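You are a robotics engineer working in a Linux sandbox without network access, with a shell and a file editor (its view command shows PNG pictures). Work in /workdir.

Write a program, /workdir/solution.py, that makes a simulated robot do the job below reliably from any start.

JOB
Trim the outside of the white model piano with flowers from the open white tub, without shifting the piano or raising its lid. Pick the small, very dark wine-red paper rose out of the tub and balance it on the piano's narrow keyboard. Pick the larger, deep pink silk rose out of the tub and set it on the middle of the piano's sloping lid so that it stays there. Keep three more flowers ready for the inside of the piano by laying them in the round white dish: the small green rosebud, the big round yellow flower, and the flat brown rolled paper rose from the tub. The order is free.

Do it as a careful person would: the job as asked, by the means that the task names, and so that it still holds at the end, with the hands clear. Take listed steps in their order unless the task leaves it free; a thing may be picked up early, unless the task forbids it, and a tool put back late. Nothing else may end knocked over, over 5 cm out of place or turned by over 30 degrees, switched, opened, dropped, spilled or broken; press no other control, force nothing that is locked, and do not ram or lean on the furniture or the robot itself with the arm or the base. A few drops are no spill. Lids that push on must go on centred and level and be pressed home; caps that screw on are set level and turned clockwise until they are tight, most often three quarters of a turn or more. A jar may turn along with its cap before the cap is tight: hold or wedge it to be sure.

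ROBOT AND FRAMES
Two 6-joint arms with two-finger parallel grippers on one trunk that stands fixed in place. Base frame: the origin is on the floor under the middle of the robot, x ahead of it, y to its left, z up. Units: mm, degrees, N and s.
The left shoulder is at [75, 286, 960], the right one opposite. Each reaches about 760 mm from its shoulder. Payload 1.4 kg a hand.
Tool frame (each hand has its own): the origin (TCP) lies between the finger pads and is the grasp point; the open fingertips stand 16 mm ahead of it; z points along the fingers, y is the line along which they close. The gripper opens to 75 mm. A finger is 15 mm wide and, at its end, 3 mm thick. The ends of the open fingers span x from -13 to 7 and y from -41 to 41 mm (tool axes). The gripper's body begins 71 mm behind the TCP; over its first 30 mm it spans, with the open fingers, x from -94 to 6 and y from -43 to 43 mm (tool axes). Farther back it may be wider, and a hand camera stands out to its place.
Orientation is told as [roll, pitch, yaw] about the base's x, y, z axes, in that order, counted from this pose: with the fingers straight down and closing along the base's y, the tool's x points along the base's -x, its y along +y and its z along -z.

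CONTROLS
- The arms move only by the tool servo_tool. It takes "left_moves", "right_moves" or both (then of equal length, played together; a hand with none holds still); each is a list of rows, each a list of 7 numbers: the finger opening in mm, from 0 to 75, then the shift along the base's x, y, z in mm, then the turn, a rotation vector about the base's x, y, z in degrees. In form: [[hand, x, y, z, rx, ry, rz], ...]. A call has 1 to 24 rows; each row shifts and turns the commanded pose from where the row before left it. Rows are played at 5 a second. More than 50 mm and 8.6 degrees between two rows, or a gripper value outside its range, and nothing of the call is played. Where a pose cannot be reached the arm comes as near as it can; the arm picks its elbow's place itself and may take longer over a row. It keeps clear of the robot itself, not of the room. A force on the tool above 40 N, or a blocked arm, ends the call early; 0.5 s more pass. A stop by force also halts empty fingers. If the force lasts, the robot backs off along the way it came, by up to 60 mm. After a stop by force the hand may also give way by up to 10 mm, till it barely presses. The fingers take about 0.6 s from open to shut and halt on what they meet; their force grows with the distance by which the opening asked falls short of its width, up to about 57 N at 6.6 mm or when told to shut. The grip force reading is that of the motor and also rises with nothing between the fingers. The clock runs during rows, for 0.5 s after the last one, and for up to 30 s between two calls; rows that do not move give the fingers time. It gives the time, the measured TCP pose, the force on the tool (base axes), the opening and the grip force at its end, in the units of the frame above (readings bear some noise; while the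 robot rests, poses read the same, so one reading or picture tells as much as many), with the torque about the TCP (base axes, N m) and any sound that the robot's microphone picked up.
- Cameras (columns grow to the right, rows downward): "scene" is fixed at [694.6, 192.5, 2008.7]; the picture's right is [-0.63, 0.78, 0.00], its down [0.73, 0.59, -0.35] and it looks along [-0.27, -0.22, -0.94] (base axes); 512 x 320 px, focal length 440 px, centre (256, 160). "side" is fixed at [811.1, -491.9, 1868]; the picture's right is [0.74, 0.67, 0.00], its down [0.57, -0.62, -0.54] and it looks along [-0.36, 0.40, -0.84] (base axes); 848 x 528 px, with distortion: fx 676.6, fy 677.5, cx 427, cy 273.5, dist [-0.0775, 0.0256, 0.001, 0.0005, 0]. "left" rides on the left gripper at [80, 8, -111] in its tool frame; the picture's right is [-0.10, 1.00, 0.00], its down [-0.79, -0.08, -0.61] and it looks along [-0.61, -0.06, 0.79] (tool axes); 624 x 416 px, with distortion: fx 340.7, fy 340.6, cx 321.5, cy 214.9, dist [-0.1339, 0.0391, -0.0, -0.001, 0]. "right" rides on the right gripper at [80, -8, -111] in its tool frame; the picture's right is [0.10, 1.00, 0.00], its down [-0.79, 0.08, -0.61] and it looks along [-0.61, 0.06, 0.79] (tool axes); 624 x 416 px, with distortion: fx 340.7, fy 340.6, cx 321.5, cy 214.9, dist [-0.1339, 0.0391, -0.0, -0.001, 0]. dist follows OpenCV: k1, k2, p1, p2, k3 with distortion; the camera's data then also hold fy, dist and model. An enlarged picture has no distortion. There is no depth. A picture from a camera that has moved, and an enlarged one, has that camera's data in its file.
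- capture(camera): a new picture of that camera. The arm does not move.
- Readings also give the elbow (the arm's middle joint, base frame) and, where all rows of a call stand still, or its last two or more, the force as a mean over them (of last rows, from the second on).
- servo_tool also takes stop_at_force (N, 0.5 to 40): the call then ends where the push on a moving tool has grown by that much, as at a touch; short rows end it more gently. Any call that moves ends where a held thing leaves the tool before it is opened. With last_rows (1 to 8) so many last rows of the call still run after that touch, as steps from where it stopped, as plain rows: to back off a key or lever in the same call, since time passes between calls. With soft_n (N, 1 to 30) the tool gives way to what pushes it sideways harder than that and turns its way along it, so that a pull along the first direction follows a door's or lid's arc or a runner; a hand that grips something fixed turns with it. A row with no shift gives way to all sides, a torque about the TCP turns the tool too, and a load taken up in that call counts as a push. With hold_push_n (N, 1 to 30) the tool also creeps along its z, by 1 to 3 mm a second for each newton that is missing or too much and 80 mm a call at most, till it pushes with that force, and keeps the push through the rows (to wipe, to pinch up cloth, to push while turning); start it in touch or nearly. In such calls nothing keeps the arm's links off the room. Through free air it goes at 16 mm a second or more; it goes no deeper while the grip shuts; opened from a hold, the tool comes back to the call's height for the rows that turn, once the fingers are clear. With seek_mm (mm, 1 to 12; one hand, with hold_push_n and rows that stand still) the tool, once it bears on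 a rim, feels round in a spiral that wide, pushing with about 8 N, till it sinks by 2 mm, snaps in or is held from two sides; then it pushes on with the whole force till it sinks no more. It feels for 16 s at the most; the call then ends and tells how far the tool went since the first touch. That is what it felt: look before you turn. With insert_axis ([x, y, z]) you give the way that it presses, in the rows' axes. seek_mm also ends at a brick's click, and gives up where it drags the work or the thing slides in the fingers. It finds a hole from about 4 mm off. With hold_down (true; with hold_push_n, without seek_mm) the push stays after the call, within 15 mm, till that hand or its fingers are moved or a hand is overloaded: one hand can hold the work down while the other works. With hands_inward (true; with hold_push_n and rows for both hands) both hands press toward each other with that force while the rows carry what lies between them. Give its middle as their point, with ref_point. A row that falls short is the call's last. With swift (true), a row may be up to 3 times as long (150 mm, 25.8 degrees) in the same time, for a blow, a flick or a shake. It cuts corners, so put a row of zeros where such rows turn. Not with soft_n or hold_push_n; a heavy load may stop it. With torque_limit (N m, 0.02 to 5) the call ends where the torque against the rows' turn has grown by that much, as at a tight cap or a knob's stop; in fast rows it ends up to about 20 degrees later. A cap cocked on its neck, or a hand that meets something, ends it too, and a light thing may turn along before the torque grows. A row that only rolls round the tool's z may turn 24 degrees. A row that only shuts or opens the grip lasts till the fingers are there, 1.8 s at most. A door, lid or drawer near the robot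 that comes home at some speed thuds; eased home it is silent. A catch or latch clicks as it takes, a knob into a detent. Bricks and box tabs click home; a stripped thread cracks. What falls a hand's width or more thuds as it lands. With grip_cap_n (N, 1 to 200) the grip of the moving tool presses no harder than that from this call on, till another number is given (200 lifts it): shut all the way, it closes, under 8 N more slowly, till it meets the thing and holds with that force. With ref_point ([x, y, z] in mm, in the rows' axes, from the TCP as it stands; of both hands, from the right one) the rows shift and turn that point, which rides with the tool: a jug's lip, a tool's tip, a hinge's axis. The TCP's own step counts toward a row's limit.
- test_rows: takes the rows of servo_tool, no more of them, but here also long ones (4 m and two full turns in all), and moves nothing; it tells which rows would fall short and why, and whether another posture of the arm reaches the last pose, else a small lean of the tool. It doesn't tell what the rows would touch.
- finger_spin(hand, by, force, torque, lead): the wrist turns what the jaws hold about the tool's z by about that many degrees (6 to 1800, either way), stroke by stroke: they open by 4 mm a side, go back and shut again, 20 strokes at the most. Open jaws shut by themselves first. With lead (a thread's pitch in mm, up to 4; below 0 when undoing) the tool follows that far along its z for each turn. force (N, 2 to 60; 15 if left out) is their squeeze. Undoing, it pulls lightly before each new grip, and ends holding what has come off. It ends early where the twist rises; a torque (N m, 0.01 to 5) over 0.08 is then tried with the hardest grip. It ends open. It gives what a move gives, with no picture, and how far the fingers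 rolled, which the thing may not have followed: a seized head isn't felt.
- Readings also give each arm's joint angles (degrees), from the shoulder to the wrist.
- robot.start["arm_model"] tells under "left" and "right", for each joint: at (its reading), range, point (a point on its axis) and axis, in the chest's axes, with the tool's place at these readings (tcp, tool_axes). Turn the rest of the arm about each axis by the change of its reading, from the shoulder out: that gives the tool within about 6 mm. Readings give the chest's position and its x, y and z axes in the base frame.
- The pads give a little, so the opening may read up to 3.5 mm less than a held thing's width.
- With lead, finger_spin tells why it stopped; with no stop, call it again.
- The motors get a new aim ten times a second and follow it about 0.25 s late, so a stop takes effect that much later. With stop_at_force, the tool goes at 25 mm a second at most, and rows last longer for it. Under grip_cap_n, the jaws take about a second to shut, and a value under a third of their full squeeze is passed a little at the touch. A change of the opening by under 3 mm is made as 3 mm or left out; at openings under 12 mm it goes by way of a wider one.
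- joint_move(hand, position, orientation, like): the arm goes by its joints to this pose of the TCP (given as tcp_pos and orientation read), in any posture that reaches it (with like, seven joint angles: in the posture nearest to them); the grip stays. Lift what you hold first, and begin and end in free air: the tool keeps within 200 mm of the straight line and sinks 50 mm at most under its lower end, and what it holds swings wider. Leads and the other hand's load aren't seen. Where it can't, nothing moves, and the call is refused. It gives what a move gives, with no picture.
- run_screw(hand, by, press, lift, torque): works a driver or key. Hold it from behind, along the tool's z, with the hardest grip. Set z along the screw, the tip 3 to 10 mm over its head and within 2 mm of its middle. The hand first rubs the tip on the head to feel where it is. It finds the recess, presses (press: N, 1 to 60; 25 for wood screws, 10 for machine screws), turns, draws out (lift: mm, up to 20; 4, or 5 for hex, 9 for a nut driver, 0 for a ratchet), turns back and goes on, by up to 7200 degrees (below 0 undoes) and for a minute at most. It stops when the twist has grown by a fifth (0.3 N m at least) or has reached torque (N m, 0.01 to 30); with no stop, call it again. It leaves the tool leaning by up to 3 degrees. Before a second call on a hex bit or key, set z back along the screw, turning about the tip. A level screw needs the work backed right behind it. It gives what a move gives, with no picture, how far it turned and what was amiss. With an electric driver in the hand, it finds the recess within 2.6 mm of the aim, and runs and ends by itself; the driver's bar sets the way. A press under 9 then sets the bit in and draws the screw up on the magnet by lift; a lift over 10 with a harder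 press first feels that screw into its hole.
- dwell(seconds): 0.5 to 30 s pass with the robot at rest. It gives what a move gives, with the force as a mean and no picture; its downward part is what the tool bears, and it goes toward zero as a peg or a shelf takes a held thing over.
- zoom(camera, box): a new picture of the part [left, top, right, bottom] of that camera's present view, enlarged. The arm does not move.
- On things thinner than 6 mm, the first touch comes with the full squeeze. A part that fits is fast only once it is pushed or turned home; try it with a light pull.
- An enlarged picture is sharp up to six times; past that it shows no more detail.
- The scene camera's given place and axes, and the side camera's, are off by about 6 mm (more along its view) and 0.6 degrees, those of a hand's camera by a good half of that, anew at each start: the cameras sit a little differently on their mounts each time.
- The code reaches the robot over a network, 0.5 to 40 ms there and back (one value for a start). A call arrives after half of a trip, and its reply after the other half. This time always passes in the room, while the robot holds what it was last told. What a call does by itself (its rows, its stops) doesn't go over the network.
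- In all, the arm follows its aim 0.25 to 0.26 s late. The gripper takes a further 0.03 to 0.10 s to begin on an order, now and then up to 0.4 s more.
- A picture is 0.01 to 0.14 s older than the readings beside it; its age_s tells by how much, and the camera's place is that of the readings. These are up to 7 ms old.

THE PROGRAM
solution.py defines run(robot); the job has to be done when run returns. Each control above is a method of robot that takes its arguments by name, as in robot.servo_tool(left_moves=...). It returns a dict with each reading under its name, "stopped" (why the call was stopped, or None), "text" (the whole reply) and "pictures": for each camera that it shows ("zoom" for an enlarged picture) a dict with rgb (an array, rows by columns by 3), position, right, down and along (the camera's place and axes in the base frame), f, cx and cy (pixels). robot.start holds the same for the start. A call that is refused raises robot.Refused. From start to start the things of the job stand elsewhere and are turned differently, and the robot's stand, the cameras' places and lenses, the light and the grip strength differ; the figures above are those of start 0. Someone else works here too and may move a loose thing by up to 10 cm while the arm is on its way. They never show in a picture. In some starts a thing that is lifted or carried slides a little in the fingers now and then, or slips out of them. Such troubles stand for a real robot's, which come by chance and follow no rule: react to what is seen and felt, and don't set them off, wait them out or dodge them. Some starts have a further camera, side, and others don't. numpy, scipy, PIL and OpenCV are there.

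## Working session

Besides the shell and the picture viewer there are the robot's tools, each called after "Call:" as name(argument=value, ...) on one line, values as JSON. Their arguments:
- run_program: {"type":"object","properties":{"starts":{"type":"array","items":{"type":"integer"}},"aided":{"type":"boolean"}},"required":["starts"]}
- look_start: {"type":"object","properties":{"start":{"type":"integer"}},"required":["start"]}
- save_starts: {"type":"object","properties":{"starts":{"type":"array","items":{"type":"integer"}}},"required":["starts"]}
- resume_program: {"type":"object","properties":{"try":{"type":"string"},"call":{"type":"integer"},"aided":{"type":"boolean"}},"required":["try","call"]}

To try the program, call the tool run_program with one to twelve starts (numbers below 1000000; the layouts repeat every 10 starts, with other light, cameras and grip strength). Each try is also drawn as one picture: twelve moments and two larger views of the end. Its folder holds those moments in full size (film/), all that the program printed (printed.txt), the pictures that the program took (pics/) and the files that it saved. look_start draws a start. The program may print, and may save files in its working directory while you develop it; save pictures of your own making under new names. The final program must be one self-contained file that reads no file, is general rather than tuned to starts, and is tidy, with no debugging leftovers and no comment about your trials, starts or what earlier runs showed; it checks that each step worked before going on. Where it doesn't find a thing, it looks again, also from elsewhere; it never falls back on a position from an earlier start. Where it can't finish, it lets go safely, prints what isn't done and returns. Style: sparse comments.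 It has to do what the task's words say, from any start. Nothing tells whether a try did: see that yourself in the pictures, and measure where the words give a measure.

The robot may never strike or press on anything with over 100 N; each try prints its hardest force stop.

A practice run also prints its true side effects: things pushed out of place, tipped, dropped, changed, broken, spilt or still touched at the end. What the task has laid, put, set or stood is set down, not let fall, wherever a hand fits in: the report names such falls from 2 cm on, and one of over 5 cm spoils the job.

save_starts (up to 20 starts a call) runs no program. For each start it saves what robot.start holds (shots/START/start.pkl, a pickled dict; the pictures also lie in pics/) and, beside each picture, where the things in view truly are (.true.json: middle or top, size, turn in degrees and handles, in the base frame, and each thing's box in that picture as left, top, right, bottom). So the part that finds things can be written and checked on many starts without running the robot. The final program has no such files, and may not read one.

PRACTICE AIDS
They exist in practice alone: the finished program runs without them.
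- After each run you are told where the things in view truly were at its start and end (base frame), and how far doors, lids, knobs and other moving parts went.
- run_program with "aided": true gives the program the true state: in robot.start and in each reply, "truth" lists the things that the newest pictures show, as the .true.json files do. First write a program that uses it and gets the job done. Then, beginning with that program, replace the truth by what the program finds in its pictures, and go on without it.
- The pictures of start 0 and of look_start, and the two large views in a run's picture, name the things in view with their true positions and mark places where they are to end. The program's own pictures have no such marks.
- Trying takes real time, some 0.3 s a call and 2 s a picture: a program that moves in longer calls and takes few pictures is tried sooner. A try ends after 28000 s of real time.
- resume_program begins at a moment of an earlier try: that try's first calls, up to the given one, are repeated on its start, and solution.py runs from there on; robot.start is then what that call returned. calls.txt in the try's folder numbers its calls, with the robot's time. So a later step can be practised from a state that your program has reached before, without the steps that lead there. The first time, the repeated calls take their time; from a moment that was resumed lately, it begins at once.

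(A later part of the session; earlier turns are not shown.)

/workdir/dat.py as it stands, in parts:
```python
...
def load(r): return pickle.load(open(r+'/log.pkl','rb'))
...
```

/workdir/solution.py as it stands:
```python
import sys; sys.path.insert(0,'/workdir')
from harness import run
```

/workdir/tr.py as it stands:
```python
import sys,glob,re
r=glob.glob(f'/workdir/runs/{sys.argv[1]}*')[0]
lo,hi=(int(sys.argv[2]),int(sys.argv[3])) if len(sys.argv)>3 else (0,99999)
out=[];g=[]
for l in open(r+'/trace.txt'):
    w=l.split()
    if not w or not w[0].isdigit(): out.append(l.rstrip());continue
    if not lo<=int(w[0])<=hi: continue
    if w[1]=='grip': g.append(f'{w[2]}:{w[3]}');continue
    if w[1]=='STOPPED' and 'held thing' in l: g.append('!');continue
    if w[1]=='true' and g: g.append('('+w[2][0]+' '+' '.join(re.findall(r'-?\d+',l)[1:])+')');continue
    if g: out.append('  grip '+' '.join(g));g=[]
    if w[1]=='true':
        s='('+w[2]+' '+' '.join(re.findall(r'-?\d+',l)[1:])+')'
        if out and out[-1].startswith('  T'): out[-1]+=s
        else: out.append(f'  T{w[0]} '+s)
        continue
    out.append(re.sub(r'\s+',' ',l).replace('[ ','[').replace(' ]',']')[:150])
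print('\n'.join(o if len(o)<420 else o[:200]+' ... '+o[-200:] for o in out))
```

```bash
cd /workdir && ls runs/038_start0 runs/038_start0/film; cat runs/038_start0/printed.txt; grep -n "grip" runs/038_start*/trace.txt | awk -F'[/:]' '{printf "%s %s | ", $2,$5} END{print ""}' | fold -w 220
```

```text
runs/038_start0:
calls.txt
film
film.png
job.pkl
log.pkl
pics
printed.txt
solution.py
trace.txt

runs/038_start0/film:
00_0s.png
01_22s.png
02_77s.png
03_100s.png
04_126s.png
05_152s.png
06_220s.png
07_259s.png
08_317s.png
09_374s.png
10_523s.png
11_585s.png
the wine-red paper rose cannot be reached; looking again
the wine-red paper rose cannot be reached; looking again
the wine-red paper rose cannot be reached; looking again
the wine-red paper rose cannot be reached; looking again
the wine-red paper rose cannot be reached; looking again
not in place: wine-red paper rose
038_start0 61 grip 44 0.2 | 038_start0 66 grip 43 0.0 | 038_start0 71 grip 42 0.4 | 038_start0 76 grip 41 0.5 | 038_start0 81 grip 40 0.9 | 038_start0 86 grip 39 1.1 | 038_start0 91 grip 38 1.2 | 038_start0 96 grip 37 1.
7 | 038_start0 134 grip 26 0 | 038_start0 135 grip 25 0 | 038_start0 140 grip 24 1.4 | 038_start0 141 grip 23 0 | 038_start0 142 grip 22 0 | 038_start0 147 grip 21 1.3 | 038_start0 152 grip 20 3.3 | 038_start0 188 grip 2
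8 0 | 038_start0 189 grip 27 0 | 038_start0 190 grip 26 0 | 038_start0 191 grip 25 0 | 038_start0 192 grip 24 0 | 038_start0 197 grip 23 0.4 | 038_start0 202 grip 22 0.9 | 038_start0 207 grip 21 2.9 | 038_start0 240 grip
 44 0 | 038_start0 241 grip 43 0 | 038_start0 242 grip 42 0 | 038_start0 247 grip 41 0.7 | 038_start0 252 grip 40 0.3 | 038_start0 257 grip 39 0.5 | 038_start0 262 grip 38 0.7 | 038_start0 267 grip 37 1.4 | 038_start0 29
9 grip 31 0 | 038_start0 300 grip 30 0 | 038_start0 301 grip 29 0 | 038_start0 302 grip 28 0 | 038_start0 303 grip 27 0 | 038_start0 308 grip 26 0.3 | 038_start0 309 grip 25 0 | 038_start0 314 grip 24 0.5 | 038_start0 31
9 grip 23 0.6 | 038_start0 324 grip 22 1.8 | 038_start1 63 grip 43 0.9 | 038_start1 68 grip 42 0.8 | 038_start1 73 grip 41 1.5 | 038_start1 107 grip 26 0 | 038_start1 108 grip 25 0 | 038_start1 109 grip 24 0 | 038_start1
 114 grip 23 1.1 | 038_start1 119 grip 22 2.9 | 038_start1 149 grip 29 0 | 038_start1 150 grip 28 0 | 038_start1 151 grip 27 0 | 038_start1 152 grip 26 0 | 038_start1 157 grip 25 0.7 | 038_start1 162 grip 24 0.9 | 038_st
art1 167 grip 23 1.2 | 038_start1 201 grip 44 0 | 038_start1 202 grip 43 0 | 038_start1 203 grip 42 0 | 038_start1 204 grip 41 0 | 038_start1 209 grip 40 0.2 | 038_start1 214 grip 39 0.2 | 038_start1 219 grip 38 1.0 | 03
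8_start1 224 grip 37 0.9 | 038_start1 229 grip 36 1.4 | 038_start1 334 grip 32 0 | 038_start1 335 grip 31 0 | 038_start1 336 grip 30 0 | 038_start1 337 grip 29 0 | 038_start1 342 grip 28 0.2 | 038_start1 343 grip 27 0 | 
038_start1 348 grip 26 0.3 | 038_start1 353 grip 25 0.3 | 038_start1 358 grip 24 0.9 | 038_start3 72 grip 46 0 | 038_start3 73 grip 45 0 | 038_start3 74 grip 44 0 | 038_start3 75 grip 43 0 | 038_start3 80 grip 42 0.4 | 0
38_start3 85 grip 41 0.7 | 038_start3 90 grip 40 0.8 | 038_start3 95 grip 39 1.0 | 038_start3 96 grip 38 0 | 038_start3 101 grip 37 1.5 | 038_start3 136 grip 26 0 | 038_start3 137 grip 25 0 | 038_start3 138 grip 24 0 | 0
38_start3 139 grip 23 0 | 038_start3 144 grip 22 11.0 | 038_start3 186 grip 28 0 | 038_start3 187 grip 27 0 | 038_start3 188 grip 26 0 | 038_start3 189 grip 25 0 | 038_start3 194 grip 24 1.5 | 038_start3 234 grip 46 0 | 
038_start3 235 grip 45 0 | 038_start3 236 grip 44 0 | 038_start3 237 grip 43 0 | 038_start3 242 grip 42 0.5 | 038_start3 247 grip 41 0.8 | 038_start3 252 grip 40 0.6 | 038_start3 257 grip 39 0.9 | 038_start3 262 grip 38 
1.4 | 038_start3 297 grip 31 0 | 038_start3 298 grip 30 0 | 038_start3 299 grip 29 0 | 038_start3 300 grip 28 0 | 038_start3 305 grip 27 0.4 | 038_start3 306 grip 26 0 | 038_start3 311 grip 25 0.8 | 
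```

```bash
cd /workdir && python - <<'E'
import pickle,glob
for d in sorted(glob.glob('runs/*/log.pkl')):
    try: start,log=pickle.load(open(d,'rb'))
    except Exception as e: continue
    h=[(i+1,r.get('heard')) for i,(n,k,r) in enumerate(log) if r.get('heard')]
    print(d,len(log),h)
E
python tr.py 038_start0 285 345; head -5 runs/038_start0/calls.txt; sed -n 130,136p runs/038_start0/calls.txt
```

```text
287 PLAN wine-red paper rose right (45, 0) 44 bite 6.5 7.8 7.4 [490.2 46. 821.1] 
291 sighted [2.2 0.5 0.1] 
291 check tub 0.43 0.55 [5.3 2.5 0.] 
293 sighted [1.8 -0.1 -0.1] 
293 pick 35.0 off [2.1 0.2 1.3] 
295 pick 14 off [1. -1. 1.2] 
  T296 (wine 586 -73 775 -90 0)
298 pick 0 off [0.3 -0.1 0.1] 
  grip 31:0 30:0 (w 587 -74 775 -93 0) 29:0 28:0 27:0 ! 26:0.3 ! (w 585 -73 775 -95 6) 25:0 (w 587 -74 775 -95 0) 24:0.5 23:0.6 ! 22:1.8
324 @ wine true-est [-11.3 1.4 0.3] tilt 0 held [4.3 0. 10.7] 22 
  T325 (wine 584 -75 928 -95 1)
326 @ wine true-est [-11.3 0.1 -0.] tilt 1 shift [0. 0. 0.] 1.0 drop 0.0 N 1.9 
  T327 (wine 467 41 864 -118 1)
328 @ wine true-est [-11.5 -0.5 0.2] tilt 1 shift [0. 0. 0.] 0.86 drop 0.0 N 1.9 
328 keys [1. -1.5 0.3] 0.92 
  T329 (wine 470 41 848 -118 1)
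329 place 15 off [0.1 -0.1 -0.5] 
330 @ wine true-est [-11.8 -0.3 0.5] tilt 1 shift [0. 0. 0.] 0.92 drop 0.0 N 2.5 
330 keys [1.1 -1.7 0.3] 0.91 
  T331 (wine 477 43 838 -119 1)
331 place 5 off [1.1 -0.1 -0.7] 
332 @ wine true-est [-11.1 -0.3 0.8] tilt 1 shift [0. 0. 0.] 0.86 drop 0.0 N 1.4 
  T333 (wine 479 45 836 -119 0)(wine 478 44 835 -119 0)
334 place 0.8 off [-0.2 0.1 1.] 
  T335 (wine 481 44 834 -116 17)
1 3.8 s servo_tool
2 7.8 s servo_tool
3 7.8 s capture
4 7.8 s zoom
5 7.9 s zoom
130 175.4 s servo_tool
131 176.5 s servo_tool
132 177.7 s servo_tool
133 177.7 s zoom
134 178.8 s servo_tool
135 180.2 s servo_tool
136 181.6 s servo_toolTraceback (most recent call last):
  File "<stdin>", line 5, in <module>
ValueError: not enough values to unpack (expected 3, got 1)
```

```bash
cd /workdir && python - <<'E'
import pickle,glob
for d in sorted(glob.glob('runs/*/log.pkl')):
    try:
        start,log=pickle.load(open(d,'rb'))
        h=[(i+1,r.get('heard')) for i,(n,k,r) in enumerate(log) if r.get('heard')]
    except Exception as e: continue
    print(d,len(log),h)
start,log=pickle.load(open('runs/038_start0/log.pkl','rb'))
for n in list(range(185,208))+list(range(299,326)):
    name,k,r=log[n-1]
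    if name=='servo_tool':
        rows=k.get('right_moves') or k.get('left_moves')
        print(n,[x[0] for x in rows][:6],r['clock'],r['right_opening'],r['right_gripper_force'],r.get('heard'),(r['stopped'] or '')[:50])
E
cat > ex4.py <<'E'
import sys; sys.path.insert(0,'/workdir')
def variant():
    L=open('/workdir/variants.txt').read().strip().split('\n');open('/workdir/variants.txt','w').write('\n'.join(L[1:]));print('VARIANT',L[0]);return eval(L[0])
def run(robot):
    V=variant();t=robot.start['clock']
    for step in V:
        k={}
        if isinstance(step,dict): k=dict(step);step=k.pop('o')
        rows=[[float(o),0,0,0,0,0,0] if not isinstance(o,tuple) else [float(o[0]),0,0,o[1],0,0,0] for o in step]
        r=robot.servo_tool(right_moves=rows,**k)
        print(step,k,round(r['clock']-t,1),r['right_opening'],r['right_gripper_force'],r.get('heard') or '',(r['stopped'] or '')[:60]);t=r['clock']
E
echo 'from ex4 import run' > solution.py
cat > variants.txt <<'E'
[{'o':[0],'grip_cap_n':1},[0],[0],[0],[0],[0],[0],[0],[0],[0],[0],[(0,10),(0,10)],[0]]
E
```

```text
runs/010_start2/log.pkl 357 []
runs/022_start2/log.pkl 592 []
runs/024_start0/log.pkl 344 [(114, 'thud')]
runs/024_start2/log.pkl 397 []
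runs/038_start0/log.pkl 386 [(141, 'crack')]
runs/038_start1/log.pkl 395 []
runs/038_start3/log.pkl 335 []
186 [40.0, 40.0, 40.0] 241.6 40.7 0.0 None 
187 [40.0, 40.0, 40.0] 242.7 40.7 0.1 None 
188 [32.0, 28.0, 28.0] 243.8 27.5 0.1 None 
189 [31.0, 27.0, 27.0] 244.9 27.5 0.0 None 
190 [30.0, 26.0, 26.0] 246.2 26.4 0.1 None 
191 [29.0, 25.0, 25.0] 247.4 25.3 0.1 None 
192 [28.0, 24.0, 24.0] 248.7 24.4 0.0 None 
193 [27.0, 23.0, 23.0] 250.0 23.1 0.6 None 
194 [23.0, 23.0] 250.9 23.1 0.5 None 
195 [23.0, 23.0] 251.9 23.1 0.1 None 
196 [23.0, 23.0] 252.8 23.1 0.6 None 
197 [23.0, 23.0] 253.7 23.1 0.5 None 
198 [26.0, 22.0, 22.0] 255.7 22.2 0.7 None 
199 [22.0, 22.0] 256.7 22.2 0.9 None 
200 [22.0, 22.0] 257.6 22.2 1.1 None 
201 [22.0, 22.0] 258.5 22.2 1.0 None 
202 [22.0, 22.0] 259.4 22.2 0.9 None 
203 [25.0, 21.0, 21.0] 261.1 19.8 3.1 None stopped in row 3 (right hand): the held thing left
204 [21.0, 21.0] 262.0 19.8 3.0 None 
205 [21.0, 21.0] 262.9 19.8 2.9 None 
206 [21.0, 21.0] 263.9 19.8 3.0 None 
207 [21.0, 21.0] 264.8 19.8 2.8 None 
299 [35.0, 31.0, 31.0] 376.5 30.8 0.1 None 
300 [34.0, 30.0, 30.0] 378.2 29.9 0.0 None 
301 [33.0, 29.0, 29.0] 379.4 28.8 0.0 None 
302 [32.0, 28.0, 28.0] 380.6 27.9 0.3 None 
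303 [31.0, 27.0, 27.0] 381.7 27.1 0.0 None 
304 [30.0, 26.0, 26.0] 383.1 26.2 0.8 None stopped in row 3 (right hand): the held thing left
305 [26.0, 26.0] 384.0 26.2 1.1 None 
306 [26.0, 26.0] 384.9 26.2 0.2 None 
307 [26.0, 26.0] 385.9 26.2 0.2 None 
308 [26.0, 26.0] 386.8 26.2 0.5 None 
309 [29.0, 25.0, 25.0] 387.9 25.3 0.1 None stopped in row 3 (right hand): the held thing left
310 [28.0, 24.0, 24.0] 393.9 24.2 0.5 None 
311 [24.0, 24.0] 394.8 24.2 0.6 None 
312 [24.0, 24.0] 395.7 24.2 0.3 None 
313 [24.0, 24.0] 396.6 24.2 0.7 None 
314 [24.0, 24.0] 397.6 24.2 1.2 None 
315 [27.0, 23.0, 23.0] 398.7 21.1 0.9 None 
316 [23.0, 23.0] 400.1 22.4 0.4 None 
317 [23.0, 23.0] 401.0 22.4 0.6 None 
318 [23.0, 23.0] 401.9 22.4 0.8 None 
319 [23.0, 23.0] 402.9 22.4 0.8 None 
320 [26.0, 22.0, 22.0] 403.9 20.9 2.0 None stopped in row 3 (right hand): the held thing left
321 [22.0, 22.0] 404.8 20.9 2.0 None 
322 [22.0, 22.0] 405.7 20.9 1.7 None 
323 [22.0, 22.0] 406.6 20.9 1.8 None 
324 [22.0, 22.0] 407.6 20.9 1.8 None 
325 [22.0, 22.0, 22.0, 22.0, 22.0, 22.0] 410.7 20.9 1.9 None 
```

Call:
resume_program(try="038_start0", call=133)

```text
start 0: the program crashed; ended at 178 s after 0 calls; force stops 0; side effects: none; picture: runs/039_start0/film.png
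truly, at the start (base frame, mm): wine-red paper rose middle [584.0, -74.0, 775.0], turned -90.0 degrees; piano keyboard top [483.0, 47.0, 821.0], turned -60.0 degrees; pink silk rose middle [510.0, -100.0, 778.0], turned -90.0 degrees; piano lid top top [592.0, 135.0, 873.0], turned -60.0 degrees; green rosebud middle [377.0, 18.0, 773.0], turned -36.0 degrees; trinket dish middle [329.0, -153.0, 772.0], turned -173.0 degrees; yellow ranunculus middle [309.0, 85.0, 775.0], turned -179.0 degrees; rolled paper rose middle [584.0, -127.0, 771.0], turned -90.0 degrees; tall support block middle [520.0, 68.0, 853.0], turned -60.0 degrees; flower tub middle [530.0, -100.0, 789.0], turned -90.0 degrees; black tub lid middle [380.0, 260.0, 762.0], turned -90.0 degrees; piano lid middle [564.0, 113.0, 873.0], turned to 11.9 degrees (shut 12.0, open 96.0); model piano middle [570.0, 100.0, 808.0], turned -60.0 degrees; tall support block middle [625.0, 129.0, 853.0], turned -60.0 degrees
truly, at the end (base frame, mm): wine-red paper rose middle [585.0, -72.0, 775.0], turned -89.0 degrees; piano keyboard top [483.0, 47.0, 821.0], turned -60.0 degrees; pink silk rose middle [582.0, 135.0, 887.0], turned -87.0 degrees; piano lid top top [592.0, 135.0, 873.0], turned -60.0 degrees; green rosebud middle [377.0, 18.0, 773.0], turned -36.0 degrees; trinket dish middle [329.0, -153.0, 772.0], turned -173.0 degrees; yellow ranunculus middle [309.0, 85.0, 775.0], turned -179.0 degrees; rolled paper rose middle [584.0, -126.0, 771.0], turned -91.0 degrees; flower tub middle [531.0, -98.0, 789.0], turned -91.0 degrees; tall support block middle [520.0, 68.0, 853.0], turned -60.0 degrees; model piano middle [570.0, 100.0, 808.0], turned -60.0 degrees; piano lid middle [564.0, 113.0,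 873.0], turned to 11.9 degrees (shut 12.0, open 96.0); art brush middle [820.0, -56.0, 765.0], turned 0.0 degrees; tall support block middle [625.0, 129.0, 853.0], turned -60.0 degrees; sponge middle [850.0, -135.0, 776.0]; art brush middle [820.0, -28.0, 765.0], turned 0.0 degrees
truly, parts that move: piano lid turns from 12 (shut) to 96 (open) degrees: 11.9 at the start, 11.9 to 11.9 on the way, 11.9 at the end
Traceback (most recent call last):
  File "solution.py", line 1, in <module>
    from ex4 import run
ModuleNotFoundError: No module named 'ex4'
```

```bash
cd /workdir && cat stub.py; printf 'import sys; sys.path.insert(0,"/workdir")\nfrom ex4 import run\n' > solution.py
cat > variants.txt <<'E'
[{'o':[0],'grip_cap_n':1},[0],[0],[0],[0],[0],[0],[0],[0],[0],[0],[(0,10),(0,10)],[0]]
E
```

```text
import sys; sys.path.insert(0,'/workdir')
from harness import run
```

Call:
resume_program(try="038_start0", call=133)

```text
start 0: the program ran to its end; ended at 188 s after 13 calls; force stops 0; side effects: spare flower is still touched; picture: runs/040_start0/film.png
truly, at the start (base frame, mm): wine-red paper rose middle [584.0, -74.0, 775.0], turned -90.0 degrees; piano keyboard top [483.0, 47.0, 821.0], turned -60.0 degrees; pink silk rose middle [510.0, -100.0, 778.0], turned -90.0 degrees; piano lid top top [592.0, 135.0, 873.0], turned -60.0 degrees; green rosebud middle [377.0, 18.0, 773.0], turned -36.0 degrees; trinket dish middle [329.0, -153.0, 772.0], turned -173.0 degrees; yellow ranunculus middle [309.0, 85.0, 775.0], turned -179.0 degrees; rolled paper rose middle [584.0, -127.0, 771.0], turned -90.0 degrees; tall support block middle [520.0, 68.0, 853.0], turned -60.0 degrees; flower tub middle [530.0, -100.0, 789.0],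 turned -90.0 degrees; black tub lid middle [380.0, 260.0, 762.0], turned -90.0 degrees; piano lid middle [564.0, 113.0, 873.0], turned to 11.9 degrees (shut 12.0, open 96.0); model piano middle [570.0, 100.0, 808.0], turned -60.0 degrees; tall support block middle [625.0, 129.0, 853.0], turned -60.0 degrees
truly, at the end (base frame, mm): wine-red paper rose middle [585.0, -73.0, 775.0], turned -90.0 degrees; piano keyboard top [483.0, 47.0, 821.0], turned -60.0 degrees; pink silk rose middle [582.0, 135.0, 887.0], turned -87.0 degrees; piano lid top top [592.0, 135.0, 873.0], turned -60.0 degrees; green rosebud middle [377.0, 18.0, 773.0], turned -36.0 degrees; trinket dish middle [329.0, -153.0, 772.0], turned -173.0 degrees; yellow ranunculus middle [309.0, 85.0, 775.0], turned -179.0 degrees; rolled paper rose middle [581.0, -127.0, 783.0], turned -90.0 degrees; flower tub middle [531.0, -99.0, 789.0], turned -91.0 degrees; model piano middle [570.0, 100.0, 808.0], turned -60.0 degrees; piano lid middle [564.0, 113.0, 873.0], turned to 11.9 degrees (shut 12.0, open 96.0); tall support block middle [625.0, 129.0, 853.0], turned -60.0 degrees; art brush middle [820.0, -56.0, 765.0], turned 0.0 degrees; sponge middle [850.0, -135.0, 776.0]; art brush middle [820.0, -28.0, 765.0], turned 0.0 degrees; art brush middle [820.0, 0.0, 765.0], turned 0.0 degrees
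truly, parts that move: piano lid turns from 12 (shut) to 96 (open) degrees: 11.9 at the start, 11.9 to 11.9 on the way, 11.9 at the end
VARIANT [{'o':[0],'grip_cap_n':1},[0],[0],[0],[0],[0],[0],[0],[0],[0],[0],[(0,10),(0,10)],[0]]
[0] {'grip_cap_n': 1} 1.3 24.4 0.5  
[0] {} 0.7 24.4 1.1  
[0] {} 0.8 24.4 0.3  
[0] {} 0.7 24.4 0.9  
[0] {} 0.7 24.4 0.1  
[0] {} 0.7 24.4 0.2  
[0] {} 0.7 24.4 0.3  
[0] {} 0.8 24.4 0.5  
[0] {} 0.7 24.4 0.2  
[0] {} 0.7 24.4 0.9  
[0] {} 0.7 24.4 0.8  
[(0, 10), (0, 10)] {} 1.0 24.4 0.3  
[0] {} 0.7 24.4 0.2
```

```bash
cd /workdir && cat > variants.txt <<'E'
sum([[{'o':[0],'grip_cap_n':c},[0],[0],[33]] for c in (1,1,1.5,2,2,3,3,4)],[])
sum([[{'o':[0],'grip_cap_n':c},[0],[0],[0],[36]] for c in (1,1,1,1,1.5,1.5)],[])
E
```

```text
(no output)
```

Call:
resume_program(try="038_start0", call=133)

```text
start 0: the program ran to its end; ended at 210 s after 32 calls; force stops 0; side effects: none; picture: runs/041_start0/film.png
truly, at the start (base frame, mm): wine-red paper rose middle [584.0, -74.0, 775.0], turned -90.0 degrees; piano keyboard top [483.0, 47.0, 821.0], turned -60.0 degrees; pink silk rose middle [510.0, -100.0, 778.0], turned -90.0 degrees; piano lid top top [592.0, 135.0, 873.0], turned -60.0 degrees; green rosebud middle [377.0, 18.0, 773.0], turned -36.0 degrees; trinket dish middle [329.0, -153.0, 772.0], turned -173.0 degrees; yellow ranunculus middle [309.0, 85.0, 775.0], turned -179.0 degrees; rolled paper rose middle [584.0, -127.0, 771.0], turned -90.0 degrees; tall support block middle [520.0, 68.0, 853.0], turned -60.0 degrees; flower tub middle [530.0, -100.0, 789.0], turned -90.0 degrees; black tub lid middle [380.0, 260.0, 762.0], turned -90.0 degrees; piano lid middle [564.0, 113.0, 873.0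], turned to 11.9 degrees (shut 12.0, open 96.0); model piano middle [570.0, 100.0, 808.0], turned -60.0 degrees; tall support block middle [625.0, 129.0, 853.0], turned -60.0 degrees
truly, at the end (base frame, mm): wine-red paper rose middle [586.0, -74.0, 775.0], turned -90.0 degrees; piano keyboard top [483.0, 47.0, 821.0], turned -60.0 degrees; pink silk rose middle [582.0, 135.0, 887.0], turned -87.0 degrees; piano lid top top [592.0, 135.0, 873.0], turned -60.0 degrees; green rosebud middle [377.0, 18.0, 773.0], turned -36.0 degrees; trinket dish middle [329.0, -153.0, 772.0], turned -173.0 degrees; yellow ranunculus middle [309.0, 85.0, 775.0], turned -179.0 degrees; rolled paper rose middle [584.0, -125.0, 771.0], turned -90.0 degrees; flower tub middle [531.0, -100.0, 789.0], turned -91.0 degrees; model piano middle [570.0, 100.0, 808.0], turned -60.0 degrees; piano lid middle [564.0, 113.0, 873.0], turned to 11.9 degrees (shut 12.0, open 96.0); art brush middle [820.0, -56.0, 765.0], turned 0.0 degrees; tall support block middle [625.0, 129.0, 853.0], turned -60.0 degrees; sponge middle [850.0, -135.0, 776.0]; art brush middle [820.0, -28.0, 765.0], turned 0.0 degrees; art brush middle [820.0, 0.0, 765.0], turned 0.0 degrees
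truly, parts that move: piano lid turns from 12 (shut) to 96 (open) degrees: 11.9 at the start, 11.9 to 11.9 on the way, 11.9 at the end
VARIANT sum([[{'o':[0],'grip_cap_n':c},[0],[0],[33]] for c in (1,1,1.5,2,2,3,3,4)],[])
[0] {'grip_cap_n': 1} 1.4 23.3 5.8  
[0] {} 0.8 23.5 5.5  
[0] {} 1.3 23.5 5.5  
[33] {} 0.9 33.4 0.0  
[0] {'grip_cap_n': 1} 1.3 24.0 2.8  
[0] {} 0.7 24.0 2.4  
[0] {} 0.7 24.0 2.5  
[33] {} 1.0 33.0 0.2  
[0] {'grip_cap_n': 1.5} 1.3 24.2 1.4  
[0] {} 0.7 24.2 1.1  
[0] {} 0.7 24.2 1.4  
[33] {} 2.2 33.2 0.0  
[0] {'grip_cap_n': 2} 2.1 23.5 5.9  
[0] {} 0.8 23.5 6.3  
[0] {} 0.7 23.5 6.1  
[33] {} 0.7 33.4 0.0  
[0] {'grip_cap_n': 2} 1.3 24.0 2.4  
[0] {} 0.7 24.0 3.1  
[0] {} 0.8 24.0 2.6  
[33] {} 0.7 33.0 0.1  
[0] {'grip_cap_n': 3} 1.3 23.1 21.6  
[0] {} 0.7 23.3 6.5  
[0] {} 0.7 23.3 6.0  
[33] {} 1.0 33.4 0.1  
[0] {'grip_cap_n': 3} 1.3 24.0 2.6  
[0] {} 0.7 24.0 2.7  
[0] {} 0.7 24.0 2.6  
[33] {} 0.9 33.0 0.1  
[0] {'grip_cap_n': 4} 1.9 23.3 6.5  
[0] {} 0.7 23.3 6.6  
[0] {} 0.7 23.3 6.9  
[33] {} 0.9 33.4 0.1
```

Call:
resume_program(try="038_start0", call=298)

```text
start 0: the program ran to its end; ended at 404 s after 30 calls; force stops 0; side effects: spare flower broken; picture: runs/042_start0/film.png
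truly, at the start (base frame, mm): wine-red paper rose middle [584.0, -74.0, 775.0], turned -90.0 degrees; piano keyboard top [483.0, 47.0, 821.0], turned -60.0 degrees; pink silk rose middle [510.0, -100.0, 778.0], turned -90.0 degrees; piano lid top top [592.0, 135.0, 873.0], turned -60.0 degrees; green rosebud middle [377.0, 18.0, 773.0], turned -36.0 degrees; trinket dish middle [329.0, -153.0, 772.0], turned -173.0 degrees; yellow ranunculus middle [309.0, 85.0, 775.0], turned -179.0 degrees; rolled paper rose middle [584.0, -127.0, 771.0], turned -90.0 degrees; tall support block middle [520.0, 68.0, 853.0], turned -60.0 degrees; flower tub middle [530.0, -100.0, 789.0], turned -90.0 degrees; black tub lid middle [380.0, 260.0, 762.0], turned -90.0 degrees; piano lid middle [564.0, 113.0, 873.0], turned to 11.9 degrees (shut 12.0, open 96.0); model piano middle [570.0, 100.0, 808.0], turned -60.0 degrees; tall support block middle [625.0, 129.0, 853.0], turned -60.0 degrees
truly, at the end (base frame, mm): wine-red paper rose middle [589.0, -73.0, 775.0], turned -94.0 degrees; piano keyboard top [483.0, 47.0, 821.0], turned -60.0 degrees; pink silk rose middle [582.0, 135.0, 887.0], turned -87.0 degrees; piano lid top top [592.0, 135.0, 873.0], turned -60.0 degrees; green rosebud middle [310.0, -145.0, 781.0], turned -107.0 degrees; trinket dish middle [329.0, -153.0, 772.0], turned -173.0 degrees; yellow ranunculus middle [346.0, -151.0, 783.0], turned 142.0 degrees; rolled paper rose middle [321.0, -175.0, 776.0], turned -24.0 degrees; flower tub middle [531.0, -99.0, 789.0], turned -91.0 degrees; model piano middle [570.0, 100.0, 808.0], turned -60.0 degrees; piano lid middle [564.0, 113.0, 873.0], turned to 11.9 degrees (shut 12.0, open 96.0); tall support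 block middle [625.0, 129.0, 853.0], turned -60.0 degrees; large wooden heart middle [759.0, 90.0, 761.0], turned -85.0 degrees; art brush middle [820.0, -56.0, 765.0], turned 0.0 degrees; art brush middle [820.0, -28.0, 765.0], turned 0.0 degrees; art brush middle [820.0, 0.0, 765.0], turned 0.0 degrees
truly, parts that move: piano lid turns from 12 (shut) to 96 (open) degrees: 11.9 at the start, 11.9 to 11.9 on the way, 11.9 at the end
VARIANT sum([[{'o':[0],'grip_cap_n':c},[0],[0],[0],[36]] for c in (1,1,1,1,1.5,1.5)],[])
[0] {'grip_cap_n': 1} 2.1 25.5 13.7  
[0] {} 1.2 21.1 3.2  
[0] {} 0.7 21.1 3.2  
[0] {} 0.8 21.1 3.5  
[36] {} 0.9 36.3 0.1  
[0] {'grip_cap_n': 1} 1.4 25.5 12.0  
[0] {} 1.2 21.3 3.4  
[0] {} 0.7 21.3 3.3  
[0] {} 0.8 21.3 3.6  
[36] {} 0.9 36.3 0.0  
[0] {'grip_cap_n': 1} 1.9 22.0 5.6  
[0] {} 0.7 21.6 2.1  
[0] {} 0.7 21.6 3.0  
[0] {} 0.7 21.6 2.9  
[36] {} 1.0 35.6 0.0  
[0] {'grip_cap_n': 1} 1.3 25.7 0.3  
[0] {} 0.7 25.7 0.5  
[0] {} 0.7 25.7 1.1  
[0] {} 0.7 25.7 0.6  
[36] {} 1.0 35.6 0.0  
[0] {'grip_cap_n': 1.5} 1.8 21.6 5.4  
[0] {} 0.7 21.1 3.3  
[0] {} 0.7 21.1 3.0  
[0] {} 0.8 21.1 3.8  
[36] {} 0.9 36.1 0.1  
[0] {'grip_cap_n': 1.5} 1.3 23.5 8.3  
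[0] {} 0.7 22.7 1.9  
[0] {} 0.7 22.7 2.4  
[0] {} 0.8 22.7 2.0  
[36] {} 0.9 35.6 0.0
```

```bash
cd /workdir && cat > ex4.py <<'E'
import sys; sys.path.insert(0,'/workdir')
import numpy as np
def variant():
    L=open('/workdir/variants.txt').read().strip().split('\n');open('/workdir/variants.txt','w').write('\n'.join(L[1:]));print('VARIANT',L[0]);return eval(L[0])
def run(robot):
    V=variant()
    def call(o,**k):
        r=robot.servo_tool(right_moves=[[float(o),0,0,0,0,0,0]]*2,**k)
        return r,(r.get('heard') or '')+('!' if r['stopped'] else '')
    for cap,seq in V:
        s=f'cap {cap}:'
        for i,o in enumerate(seq):
            r,h=call(o,grip_cap_n=cap);F=[r['right_gripper_force']]
            if F[0]>0.3:
                for _ in range(3): r,g=call(o);F.append(r['right_gripper_force']);h+=g
            s+=f" {o}>{r['right_opening']}/{np.mean(F[1:] or F):.1f}{h}"
        print(s)
    call(36)
E
cat > variants.txt <<'E'
[(c,list(range(33+p,19,-3))) for c in (1,2,3) for p in (0,1,2,0,1,2)]
[(c,list(range(33+p,20,-3))) for c in (1,2,3,200) for p in (2,1,0,2,1)]
E
```

```text
(no output)
```

Call:
resume_program(try="038_start0", call=133)

```text
start 0: the program ran to its end; ended at 332 s after 151 calls; force stops 0; side effects: spare flower broken; picture: runs/043_start0/film.png
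truly, at the start (base frame, mm): wine-red paper rose middle [584.0, -74.0, 775.0], turned -90.0 degrees; piano keyboard top [483.0, 47.0, 821.0], turned -60.0 degrees; pink silk rose middle [510.0, -100.0, 778.0], turned -90.0 degrees; piano lid top top [592.0, 135.0, 873.0], turned -60.0 degrees; green rosebud middle [377.0, 18.0, 773.0], turned -36.0 degrees; trinket dish middle [329.0, -153.0, 772.0], turned -173.0 degrees; yellow ranunculus middle [309.0, 85.0, 775.0], turned -179.0 degrees; rolled paper rose middle [584.0, -127.0, 771.0], turned -90.0 degrees; tall support block middle [520.0, 68.0, 853.0], turned -60.0 degrees; flower tub middle [530.0, -100.0, 789.0], turned -90.0 degrees; black tub lid middle [380.0, 260.0, 762.0], turned -90.0 degrees; piano lid middle [564.0, 113.0, 873.0], turned to 11.9 degrees (shut 12.0, open 96.0); model piano middle [570.0, 100.0, 808.0], turned -60.0 degrees; tall support block middle [625.0, 129.0, 853.0], turned -60.0 degrees
truly, at the end (base frame, mm): wine-red paper rose middle [585.0, -72.0, 775.0], turned -89.0 degrees; piano keyboard top [483.0, 47.0, 821.0], turned -60.0 degrees; pink silk rose middle [582.0, 135.0, 887.0], turned -87.0 degrees; piano lid top top [592.0, 135.0, 873.0], turned -60.0 degrees; green rosebud middle [377.0, 18.0, 773.0], turned -36.0 degrees; trinket dish middle [329.0, -153.0, 772.0], turned -173.0 degrees; yellow ranunculus middle [309.0, 85.0, 775.0], turned -179.0 degrees; rolled paper rose middle [584.0, -125.0, 771.0], turned -90.0 degrees; flower tub middle [531.0, -98.0, 789.0], turned -91.0 degrees; model piano middle [570.0, 100.0, 808.0], turned -60.0 degrees; piano lid middle [564.0, 113.0, 873.0], turned to 11.9 degrees (shut 12.0, open 96.0); art brush middle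 [820.0, -56.0, 765.0], turned 0.0 degrees; tall support block middle [625.0, 129.0, 853.0], turned -60.0 degrees; sponge middle [850.0, -135.0, 776.0]; art brush middle [820.0, -28.0, 765.0], turned 0.0 degrees; art brush middle [820.0, 0.0, 765.0], turned 0.0 degrees
truly, parts that move: piano lid turns from 12 (shut) to 96 (open) degrees: 11.9 at the start, 11.9 to 11.9 on the way, 11.9 at the end
VARIANT [(c,list(range(33+p,19,-3))) for c in (1,2,3) for p in (0,1,2,0,1,2)]
cap 1: 33>33.2/0.1 30>30.4/0.1 27>27.3/0.0 24>24.4/0.2 21>24.4/0.7
cap 1: 34>34.3/0.1 31>30.4/0.0 28>26.4/0.0 25>23.5/6.2 22>23.5/5.3
cap 1: 35>35.4/0.1 32>31.5/0.0 29>27.5/0.0 26>24.2/1.2 23>24.2/1.1 20>24.2/0.9
cap 1: 33>33.2/0.0 30>29.3/0.1 27>25.3/0.0 24>23.3/11.2 21>23.5/5.8
cap 1: 34>33.4/0.1 31>29.5/0.2 28>28.6/0.1 25>24.4/0.3 22>23.5/5.8
cap 1: 35>35.4/0.1 32>32.6/0.1 29>29.5/0.0 26>25.5/0.3 23>23.1/0.0crack! 20>20.9/4.1
cap 2: 33>32.8/0.1 30>29.7/0.1 27>25.7/0.1 24>24.9/0.0 21>21.1/2.0
cap 2: 34>34.1/0.0 31>30.1/0.1 28>26.2/0.1 25>25.1/0.0 22>21.3/1.3
cap 2: 35>35.2/0.1 32>32.3/0.0 29>28.4/0.0 26>25.3/0.0 23>22.2/0.2 20>17.4/39.9!
cap 2: 33>33.2/0.0 30>29.3/0.0 27>25.3/0.0 24>24.2/0.0 21>21.3/0.1
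cap 2: 34>34.3/0.1 31>30.4/0.1 28>26.4/0.0 25>25.3/0.1 22>21.3/0.1
cap 2: 35>35.2/0.1 32>31.2/0.1 29>27.3/0.0 26>26.4/0.0 23>22.2/0.0 20>19.6/0.8
cap 3: 33>33.4/0.1 30>29.5/0.1 27>25.5/0.1 24>22.4/0.2 21>19.6/0.3
cap 3: 34>33.4/0.0 31>30.6/0.0 28>27.5/0.2 25>23.5/0.0 22>22.7/0.1
cap 3: 35>34.5/0.1 32>30.6/0.0 29>29.7/0.0 26>25.5/0.1 23>21.6/0.0 20>19.1/2.8
cap 3: 33>33.0/0.1 30>30.1/0.1 27>27.1/0.1 24>23.1/0.1 21>19.4/1.6
cap 3: 34>34.3/0.1 31>31.2/0.0 28>27.3/0.0 25>23.3/0.1 22>22.4/0.1
cap 3: 35>35.4/0.0 32>31.5/0.0 29>27.5/0.0 26>26.4/0.1 23>22.4/0.1 20>18.9/3.1
```

Call:
resume_program(try="038_start0", call=298)

```text
start 0: the program ran to its end; ended at 540 s after 161 calls; force stops 0; side effects: spare flower broken; spare flower broken; picture: runs/044_start0/film.png
truly, at the start (base frame, mm): wine-red paper rose middle [584.0, -74.0, 775.0], turned -90.0 degrees; piano keyboard top [483.0, 47.0, 821.0], turned -60.0 degrees; pink silk rose middle [510.0, -100.0, 778.0], turned -90.0 degrees; piano lid top top [592.0, 135.0, 873.0], turned -60.0 degrees; green rosebud middle [377.0, 18.0, 773.0], turned -36.0 degrees; trinket dish middle [329.0, -153.0, 772.0], turned -173.0 degrees; yellow ranunculus middle [309.0, 85.0, 775.0], turned -179.0 degrees; rolled paper rose middle [584.0, -127.0, 771.0], turned -90.0 degrees; tall support block middle [520.0, 68.0, 853.0], turned -60.0 degrees; flower tub middle [530.0, -100.0, 789.0], turned -90.0 degrees; black tub lid middle [380.0, 260.0, 762.0], turned -90.0 degrees; piano lid middle [564.0, 113.0, 873.0], turned to 11.9 degrees (shut 12.0, open 96.0); model piano middle [570.0, 100.0, 808.0], turned -60.0 degrees; tall support block middle [625.0, 129.0, 853.0], turned -60.0 degrees
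truly, at the end (base frame, mm): wine-red paper rose middle [595.0, -65.0, 775.0], turned -87.0 degrees; piano keyboard top [483.0, 47.0, 821.0], turned -60.0 degrees; pink silk rose middle [582.0, 135.0, 887.0], turned -87.0 degrees; piano lid top top [592.0, 135.0, 873.0], turned -60.0 degrees; green rosebud middle [310.0, -145.0, 781.0], turned -107.0 degrees; trinket dish middle [329.0, -153.0, 772.0], turned -173.0 degrees; yellow ranunculus middle [346.0, -151.0, 783.0], turned 142.0 degrees; rolled paper rose middle [321.0, -175.0, 776.0], turned -24.0 degrees; flower tub middle [531.0, -97.0, 789.0], turned -91.0 degrees; model piano middle [570.0, 100.0, 808.0], turned -60.0 degrees; piano lid middle [564.0, 113.0, 873.0], turned to 11.9 degrees (shut 12.0, open 96.0); tall support block middle [625.0, 129.0, 853.0], turned -60.0 degrees; large wooden heart middle [759.0, 90.0, 761.0], turned -85.0 degrees; art brush middle [820.0, -56.0, 765.0], turned 0.0 degrees; art brush middle [820.0, -28.0, 765.0], turned 0.0 degrees; art brush middle [820.0, 0.0, 765.0], turned 0.0 degrees
truly, parts that move: piano lid turns from 12 (shut) to 96 (open) degrees: 11.9 at the start, 11.9 to 11.9 on the way, 11.9 at the end
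VARIANT [(c,list(range(33+p,20,-3))) for c in (1,2,3,200) for p in (2,1,0,2,1)]
cap 1: 35>35.0/0.1 32>30.8/0.1 29>27.3/0.2 26>26.4/0.3 23>21.6/3.2!
cap 1: 34>33.4/0.1 31>29.5/0.0 28>26.4/0.6 25>25.3/0.1! 22>20.2/2.2
cap 1: 33>33.2/0.1 30>29.3/0.0 27>25.3/0.5 24>24.2/0.5! 21>19.6/2.1!
cap 1: 35>35.4/0.0 32>31.5/0.0 29>27.5/0.1 26>26.6/0.0 23>22.9/0.3!
cap 1: 34>33.9/0.1 31>30.8/0.0 28>26.8/0.1 25>23.1/2.8 22>23.1/0.3
cap 2: 35>35.2/0.0 32>31.2/0.1 29>28.2/0.0 26>24.2/0.2 23>23.1/0.9
cap 2: 34>34.1/0.1 31>31.2/0.0 28>27.3/0.0 25>23.3/0.7 22>22.2/0.9
cap 2: 33>33.2/0.0 30>29.3/0.1 27>25.3/0.5 24>24.2/0.5 21>21.3/0.2!
cap 2: 35>35.4/0.1 32>31.5/0.2 29>27.5/0.0 26>26.4/0.1 23>22.4/0.0
cap 2: 34>34.5/0.0 31>30.6/0.0 28>27.5/0.1 25>23.5/0.0 22>22.4/0.0
cap 3: 35>35.4/0.0 32>31.5/0.1 29>27.5/0.0 26>24.4/0.1 23>21.6/0.3
cap 3: 34>33.4/0.1 31>29.5/0.1 28>28.6/0.0 25>24.4/0.1 22>20.7/0.3
cap 3: 33>32.6/0.0 30>29.7/0.1 27>25.5/0.2 24>24.9/0.1 21>20.9/0.4!
cap 3: 35>35.0/0.1 32>30.8/0.1 29>27.9/0.0 26>24.9/0.0 23>21.3/0.5
cap 3: 34>34.3/0.1 31>30.4/0.0 28>26.4/0.0 25>25.3/0.1 22>21.3/0.1
cap 200: 35>35.4/0.1 32>32.3/0.0 29>29.5/0.0 26>26.4/0.0 23>23.3/0.1
cap 200: 34>34.3/0.0 31>31.5/0.0 28>28.4/0.1 25>25.3/0.0 22>22.4/0.8
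cap 200: 33>33.4/0.0 30>30.4/0.0 27>27.5/0.1 24>24.4/0.0 21>19.4/1.2!
cap 200: 35>35.2/0.1 32>32.3/0.1 29>29.3/0.1 26>26.4/0.1 23>23.3/0.1
cap 200: 34>34.3/0.2 31>31.2/0.1 28>28.4/0.0 25>25.3/0.2 22>21.6/0.1
```

```bash
cd /workdir && cat > ex5.py <<'E'
import numpy as np
def run(robot):
    t=[robot.start['clock']]
    def call(*o,dz=0,**k):
        r=robot.servo_tool(right_moves=[[float(x),0,0,dz,0,0,0] for x in o],**k);d=r['clock']-t[0];t[0]=r['clock']
        return f"{r['right_opening']-o[-1]:+.1f}"+(f"[{r['right_gripper_force']}]" if r['right_gripper_force']>0.4 else '')+f"/{d:.1f}"+'!'*bool(r['stopped'])
    for d in (0.5,1,1.5,2,2.5,3,3.5,4,5):
        call(70);call(62)
        print('step',d,*[call(62-d*i) for i in range(1,11)])
    for d in (3,4):
        call(70);call(62)
        print('moving',d,*[call(62-d*i,dz=0.5*(-1)**i) for i in range(1,11)])
    for w in (3,4,6):
        call(70);call(62)
        print('back',w,*[call(62-i+w,62-i,62-i) for i in range(1,16)])
    call(70);call(62)
    print('ramp',*[call(*np.linspace(62-4*i+4,62-4*i,9)[1:]) for i in range(1,8)])
E
printf 'import sys; sys.path.insert(0,"/workdir")\nfrom ex5 import run\n' > solution.py
```

```text
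(no output)
```

Call:
resume_program(try="038_start0", call=2)

```text
start 0: the program ran to its end; ended at 212 s after 192 calls; force stops 0; side effects: none; picture: runs/045_start0/film.png
truly, at the start (base frame, mm): wine-red paper rose middle [584.0, -74.0, 775.0], turned -90.0 degrees; piano keyboard top [483.0, 47.0, 821.0], turned -60.0 degrees; pink silk rose middle [510.0, -100.0, 778.0], turned -90.0 degrees; piano lid top top [592.0, 135.0, 873.0], turned -60.0 degrees; green rosebud middle [377.0, 18.0, 773.0], turned -36.0 degrees; trinket dish middle [329.0, -153.0, 772.0], turned -173.0 degrees; yellow ranunculus middle [309.0, 85.0, 775.0], turned -179.0 degrees; rolled paper rose middle [584.0, -127.0, 771.0], turned -90.0 degrees; tall support block middle [520.0, 68.0, 853.0], turned -60.0 degrees; flower tub middle [530.0, -100.0, 789.0], turned -90.0 degrees; black tub lid middle [380.0, 260.0, 762.0], turned -90.0 degrees; piano lid middle [564.0, 113.0, 873.0], turned to 11.9 degrees (shut 12.0, open 96.0); model piano middle [570.0, 100.0, 808.0], turned -60.0 degrees; tall support block middle [625.0, 129.0, 853.0], turned -60.0 degrees
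truly, at the end (base frame, mm): wine-red paper rose middle [584.0, -74.0, 775.0], turned -90.0 degrees; piano keyboard top [483.0, 47.0, 821.0], turned -60.0 degrees; pink silk rose middle [510.0, -100.0, 778.0], turned -90.0 degrees; piano lid top top [592.0, 135.0, 873.0], turned -60.0 degrees; green rosebud middle [377.0, 18.0, 773.0], turned -36.0 degrees; trinket dish middle [329.0, -153.0, 772.0], turned -173.0 degrees; yellow ranunculus middle [309.0, 85.0, 775.0], turned -179.0 degrees; rolled paper rose middle [584.0, -127.0, 771.0], turned -90.0 degrees; wooden plaque middle [350.0, 600.0, 766.0], turned -90.0 degrees; black tub lid middle [380.0, 260.0, 762.0], turned -90.0 degrees; wooden craft stick middle [350.0, 700.0, 761.0], turned -90.0 degrees; sanding block middle [350.0, 800.0, 776.0], turned -90.0 degrees; low spacer block middle [613.0, 451.0, 768.0], turned -97.0 degrees
truly, parts that move: piano lid turns from 12 (shut) to 96 (open) degrees: 11.9 at the start, 11.9 to 11.9 on the way, 11.9 at the end
step 0.5 +0.5/0.7 +1.0/0.8 +1.5/0.7 -1.0/1.2 -0.5/0.7 +0.0/0.8 +0.5/0.7 +1.0/0.7 +1.5/0.7 -0.9/1.3
step 1 +1.0/0.7 -1.0/1.2 +0.0/0.8 +1.0/0.7 -0.9/0.7 +0.1/0.7 +1.1/0.8 -1.0/1.2 +0.0/0.7 +1.0/0.7
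step 1.5 +1.5/0.7 +0.0/1.2 +1.5/0.7 +0.1/1.3 +1.6/0.7 +0.0/1.2 +1.5/0.7 -0.1/1.3 +1.4/0.7 +0.1/1.2
step 2 -1.0/1.2 +1.0/0.7 +0.1/0.8 -1.0/1.2 +1.0/0.7 -0.1/1.2 -0.9/1.3 +1.1/0.7 +0.0/0.7 -1.1/1.2
step 2.5 -0.5/0.7 -0.9/1.2 +1.6/0.8 -0.1/0.9 -0.4/0.7 -1.0/0.7 +1.5/0.7 +0.0/1.3 -0.6/1.2 -0.9/1.2
step 3 +0.0/0.7 +0.1/0.7 +0.0/1.2 -0.1/1.3 +0.1/1.2 +0.0/1.2 -0.1/1.3 +0.1/0.7 +0.0/0.7 -0.1/1.2
step 3.5 +0.5/0.7 +0.0/0.9 +0.4/1.2 +0.0/1.3 -0.5/0.7 -0.1/1.2 +0.6/1.3 +0.1/0.7 +0.5/0.7 +0.1/1.2
step 4 +0.3/0.9 +0.1/0.9 +0.2/0.9 +0.2/0.8 +0.2/0.9 +0.3/0.7 +0.1/0.9 +0.1/0.8 +0.2/0.7 +0.2/0.7
step 5 +0.2/1.0 +0.1/0.9 +0.3/0.7 +0.2/0.9 +0.2/0.9 +0.1/1.0 +0.3/0.7 +0.2/0.7 +0.2/0.9 +0.1/0.9
moving 3 +0.0/0.7 +0.1/1.2 +0.0/1.3 -0.1/1.2 +0.1/1.2 +0.0/1.3 -0.1/1.2 +0.1/0.7 +0.0/1.2 -0.1/1.3
moving 4 +0.1/0.9 -0.1/1.3 -0.1/1.2 +0.0/0.9 +0.0/1.2 +0.1/1.3 +0.1/1.1 -0.1/1.2 +0.0/0.8 +0.0/0.7
back 3 -0.5/1.1 -0.6/1.2 +0.4/1.1 +1.4/1.1 -0.5/1.1 +0.5/1.1 +1.5/1.2 -0.5/1.1 +0.5/1.1 +1.5/1.1 -0.6/1.1 +0.4/1.2 +1.4/1.1 -0.7/1.1 +0.3/1.1
back 4 +0.4/1.1 +0.5/1.5 +0.4/1.3 +0.3/1.4 +0.4/1.1 +0.3/1.1 +0.0/1.3 -0.3/1.3 -0.4/1.2 +0.4/1.1 +0.3/1.1 +0.4/1.3 +0.3/1.3 +0.0/1.4 -0.1/1.1
back 6 -0.3/1.5 -0.2/1.6 -0.3/1.1 -0.1/1.5 -0.2/1.5 -0.1/1.6 -0.2/1.1 -0.3/1.3 -0.2/1.5 -0.3/1.5 -0.4/1.6 -0.3/1.5 -0.4/1.1 -0.5/1.5 -0.4/1.6
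ramp +0.5/2.1 +1.7/2.1 -0.5/2.2 +0.6/2.1 +1.6/2.1 -0.4/2.1 +0.5/2.1
```

```bash
cd /workdir && cat > ex4.py <<'E'
import sys; sys.path.insert(0,'/workdir')
import numpy as np
def variant():
    L=open('/workdir/variants.txt').read().strip().split('\n');open('/workdir/variants.txt','w').write('\n'.join(L[1:]));print('VARIANT',L[0]);return eval(L[0])
def run(robot):
    V=variant()
    def call(o,hand='right'):
        r=robot.servo_tool(right_moves=[[float(o),0,0,0,0,0,0]])
        return r,(r.get('heard') or '')+('!' if r['stopped'] else '')
    for seq in V:
        s=''
        for i,o in enumerate(seq):
            r,h=call(o);F=[r['right_gripper_force']]
            if F[0]>0.3:
                for _ in range(3): r,g=call(o);F.append(r['right_gripper_force']);h+=g
            s+=f" {o}>{r['right_opening']}/{np.mean(F[1:] or F):.1f}{h}"
        print(s)
    call(36)
E
printf 'import sys; sys.path.insert(0,"/workdir")\nfrom ex4 import run\n' > solution.py
cat > variants.txt <<'E'
[(o+5,o) for o in (25,24.5,24,24,23.5,23.5,23.5,23,23,23,22.5,22.5,22,22,21.5,21,24)]
[(o+6,o+3,o) for o in (26,25,24,23,22,21,22,20,22,19,22,18,22,17,22)]
E
```

```text
(no output)
```

Call:
resume_program(try="038_start0", call=133)

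```text
start 0: the program ran to its end; ended at 215 s after 44 calls; force stops 0; side effects: none; picture: runs/046_start0/film.png
truly, at the start (base frame, mm): wine-red paper rose middle [584.0, -74.0, 775.0], turned -90.0 degrees; piano keyboard top [483.0, 47.0, 821.0], turned -60.0 degrees; pink silk rose middle [510.0, -100.0, 778.0], turned -90.0 degrees; piano lid top top [592.0, 135.0, 873.0], turned -60.0 degrees; green rosebud middle [377.0, 18.0, 773.0], turned -36.0 degrees; trinket dish middle [329.0, -153.0, 772.0], turned -173.0 degrees; yellow ranunculus middle [309.0, 85.0, 775.0], turned -179.0 degrees; rolled paper rose middle [584.0, -127.0, 771.0], turned -90.0 degrees; tall support block middle [520.0, 68.0, 853.0], turned -60.0 degrees; flower tub middle [530.0, -100.0, 789.0], turned -90.0 degrees; black tub lid middle [380.0, 260.0, 762.0], turned -90.0 degrees; piano lid middle [564.0, 113.0, 873.0], turned to 11.9 degrees (shut 12.0, open 96.0); model piano middle [570.0, 100.0, 808.0], turned -60.0 degrees; tall support block middle [625.0, 129.0, 853.0], turned -60.0 degrees
truly, at the end (base frame, mm): wine-red paper rose middle [585.0, -73.0, 775.0], turned -90.0 degrees; piano keyboard top [483.0, 47.0, 821.0], turned -60.0 degrees; pink silk rose middle [582.0, 135.0, 887.0], turned -87.0 degrees; piano lid top top [592.0, 135.0, 873.0], turned -60.0 degrees; green rosebud middle [377.0, 18.0, 773.0], turned -36.0 degrees; trinket dish middle [329.0, -153.0, 772.0], turned -173.0 degrees; yellow ranunculus middle [309.0, 85.0, 775.0], turned -179.0 degrees; rolled paper rose middle [585.0, -126.0, 771.0], turned -90.0 degrees; flower tub middle [531.0, -99.0, 789.0], turned -91.0 degrees; model piano middle [570.0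, 100.0, 808.0], turned -60.0 degrees; piano lid middle [564.0, 113.0, 873.0], turned to 11.9 degrees (shut 12.0, open 96.0); art brush middle [820.0, -56.0, 765.0], turned 0.0 degrees; tall support block middle [625.0, 129.0, 853.0], turned -60.0 degrees; sponge middle [850.0, -135.0, 776.0]; art brush middle [820.0, -28.0, 765.0], turned 0.0 degrees; art brush middle [820.0, 0.0, 765.0], turned 0.0 degrees
truly, parts that move: piano lid turns from 12 (shut) to 96 (open) degrees: 11.9 at the start, 11.9 to 11.9 on the way, 11.9 at the end
VARIANT [(o+5,o) for o in (25,24.5,24,24,23.5,23.5,23.5,23,23,23,22.5,22.5,22,22,21.5,21,24)]
 30>30.4/0.1 25>25.3/0.0
 29.5>29.3/0.1 24.5>24.4/0.3
 29>29.5/0.0 24>23.8/0.1
 29>28.6/0.0 24>23.8/0.0
 28.5>28.6/0.1 23.5>23.8/0.1
 28.5>28.6/0.0 23.5>23.8/0.0
 28.5>28.6/0.1 23.5>23.8/0.1
 28>27.7/0.1 23>22.7/0.1
 28>27.7/0.1 23>22.7/0.0
 28>27.7/0.0 23>22.7/0.0
 27.5>27.7/0.0 22.5>22.7/0.0
 27.5>27.7/0.0 22.5>22.7/0.0
 27>26.6/0.1 22>21.8/0.7
 27>26.8/0.1 22>22.0/0.5
 26.5>26.8/0.0 21.5>22.0/0.0
 26>26.0/0.1 21>21.3/2.4
 29>29.5/0.1 24>24.4/0.0
```

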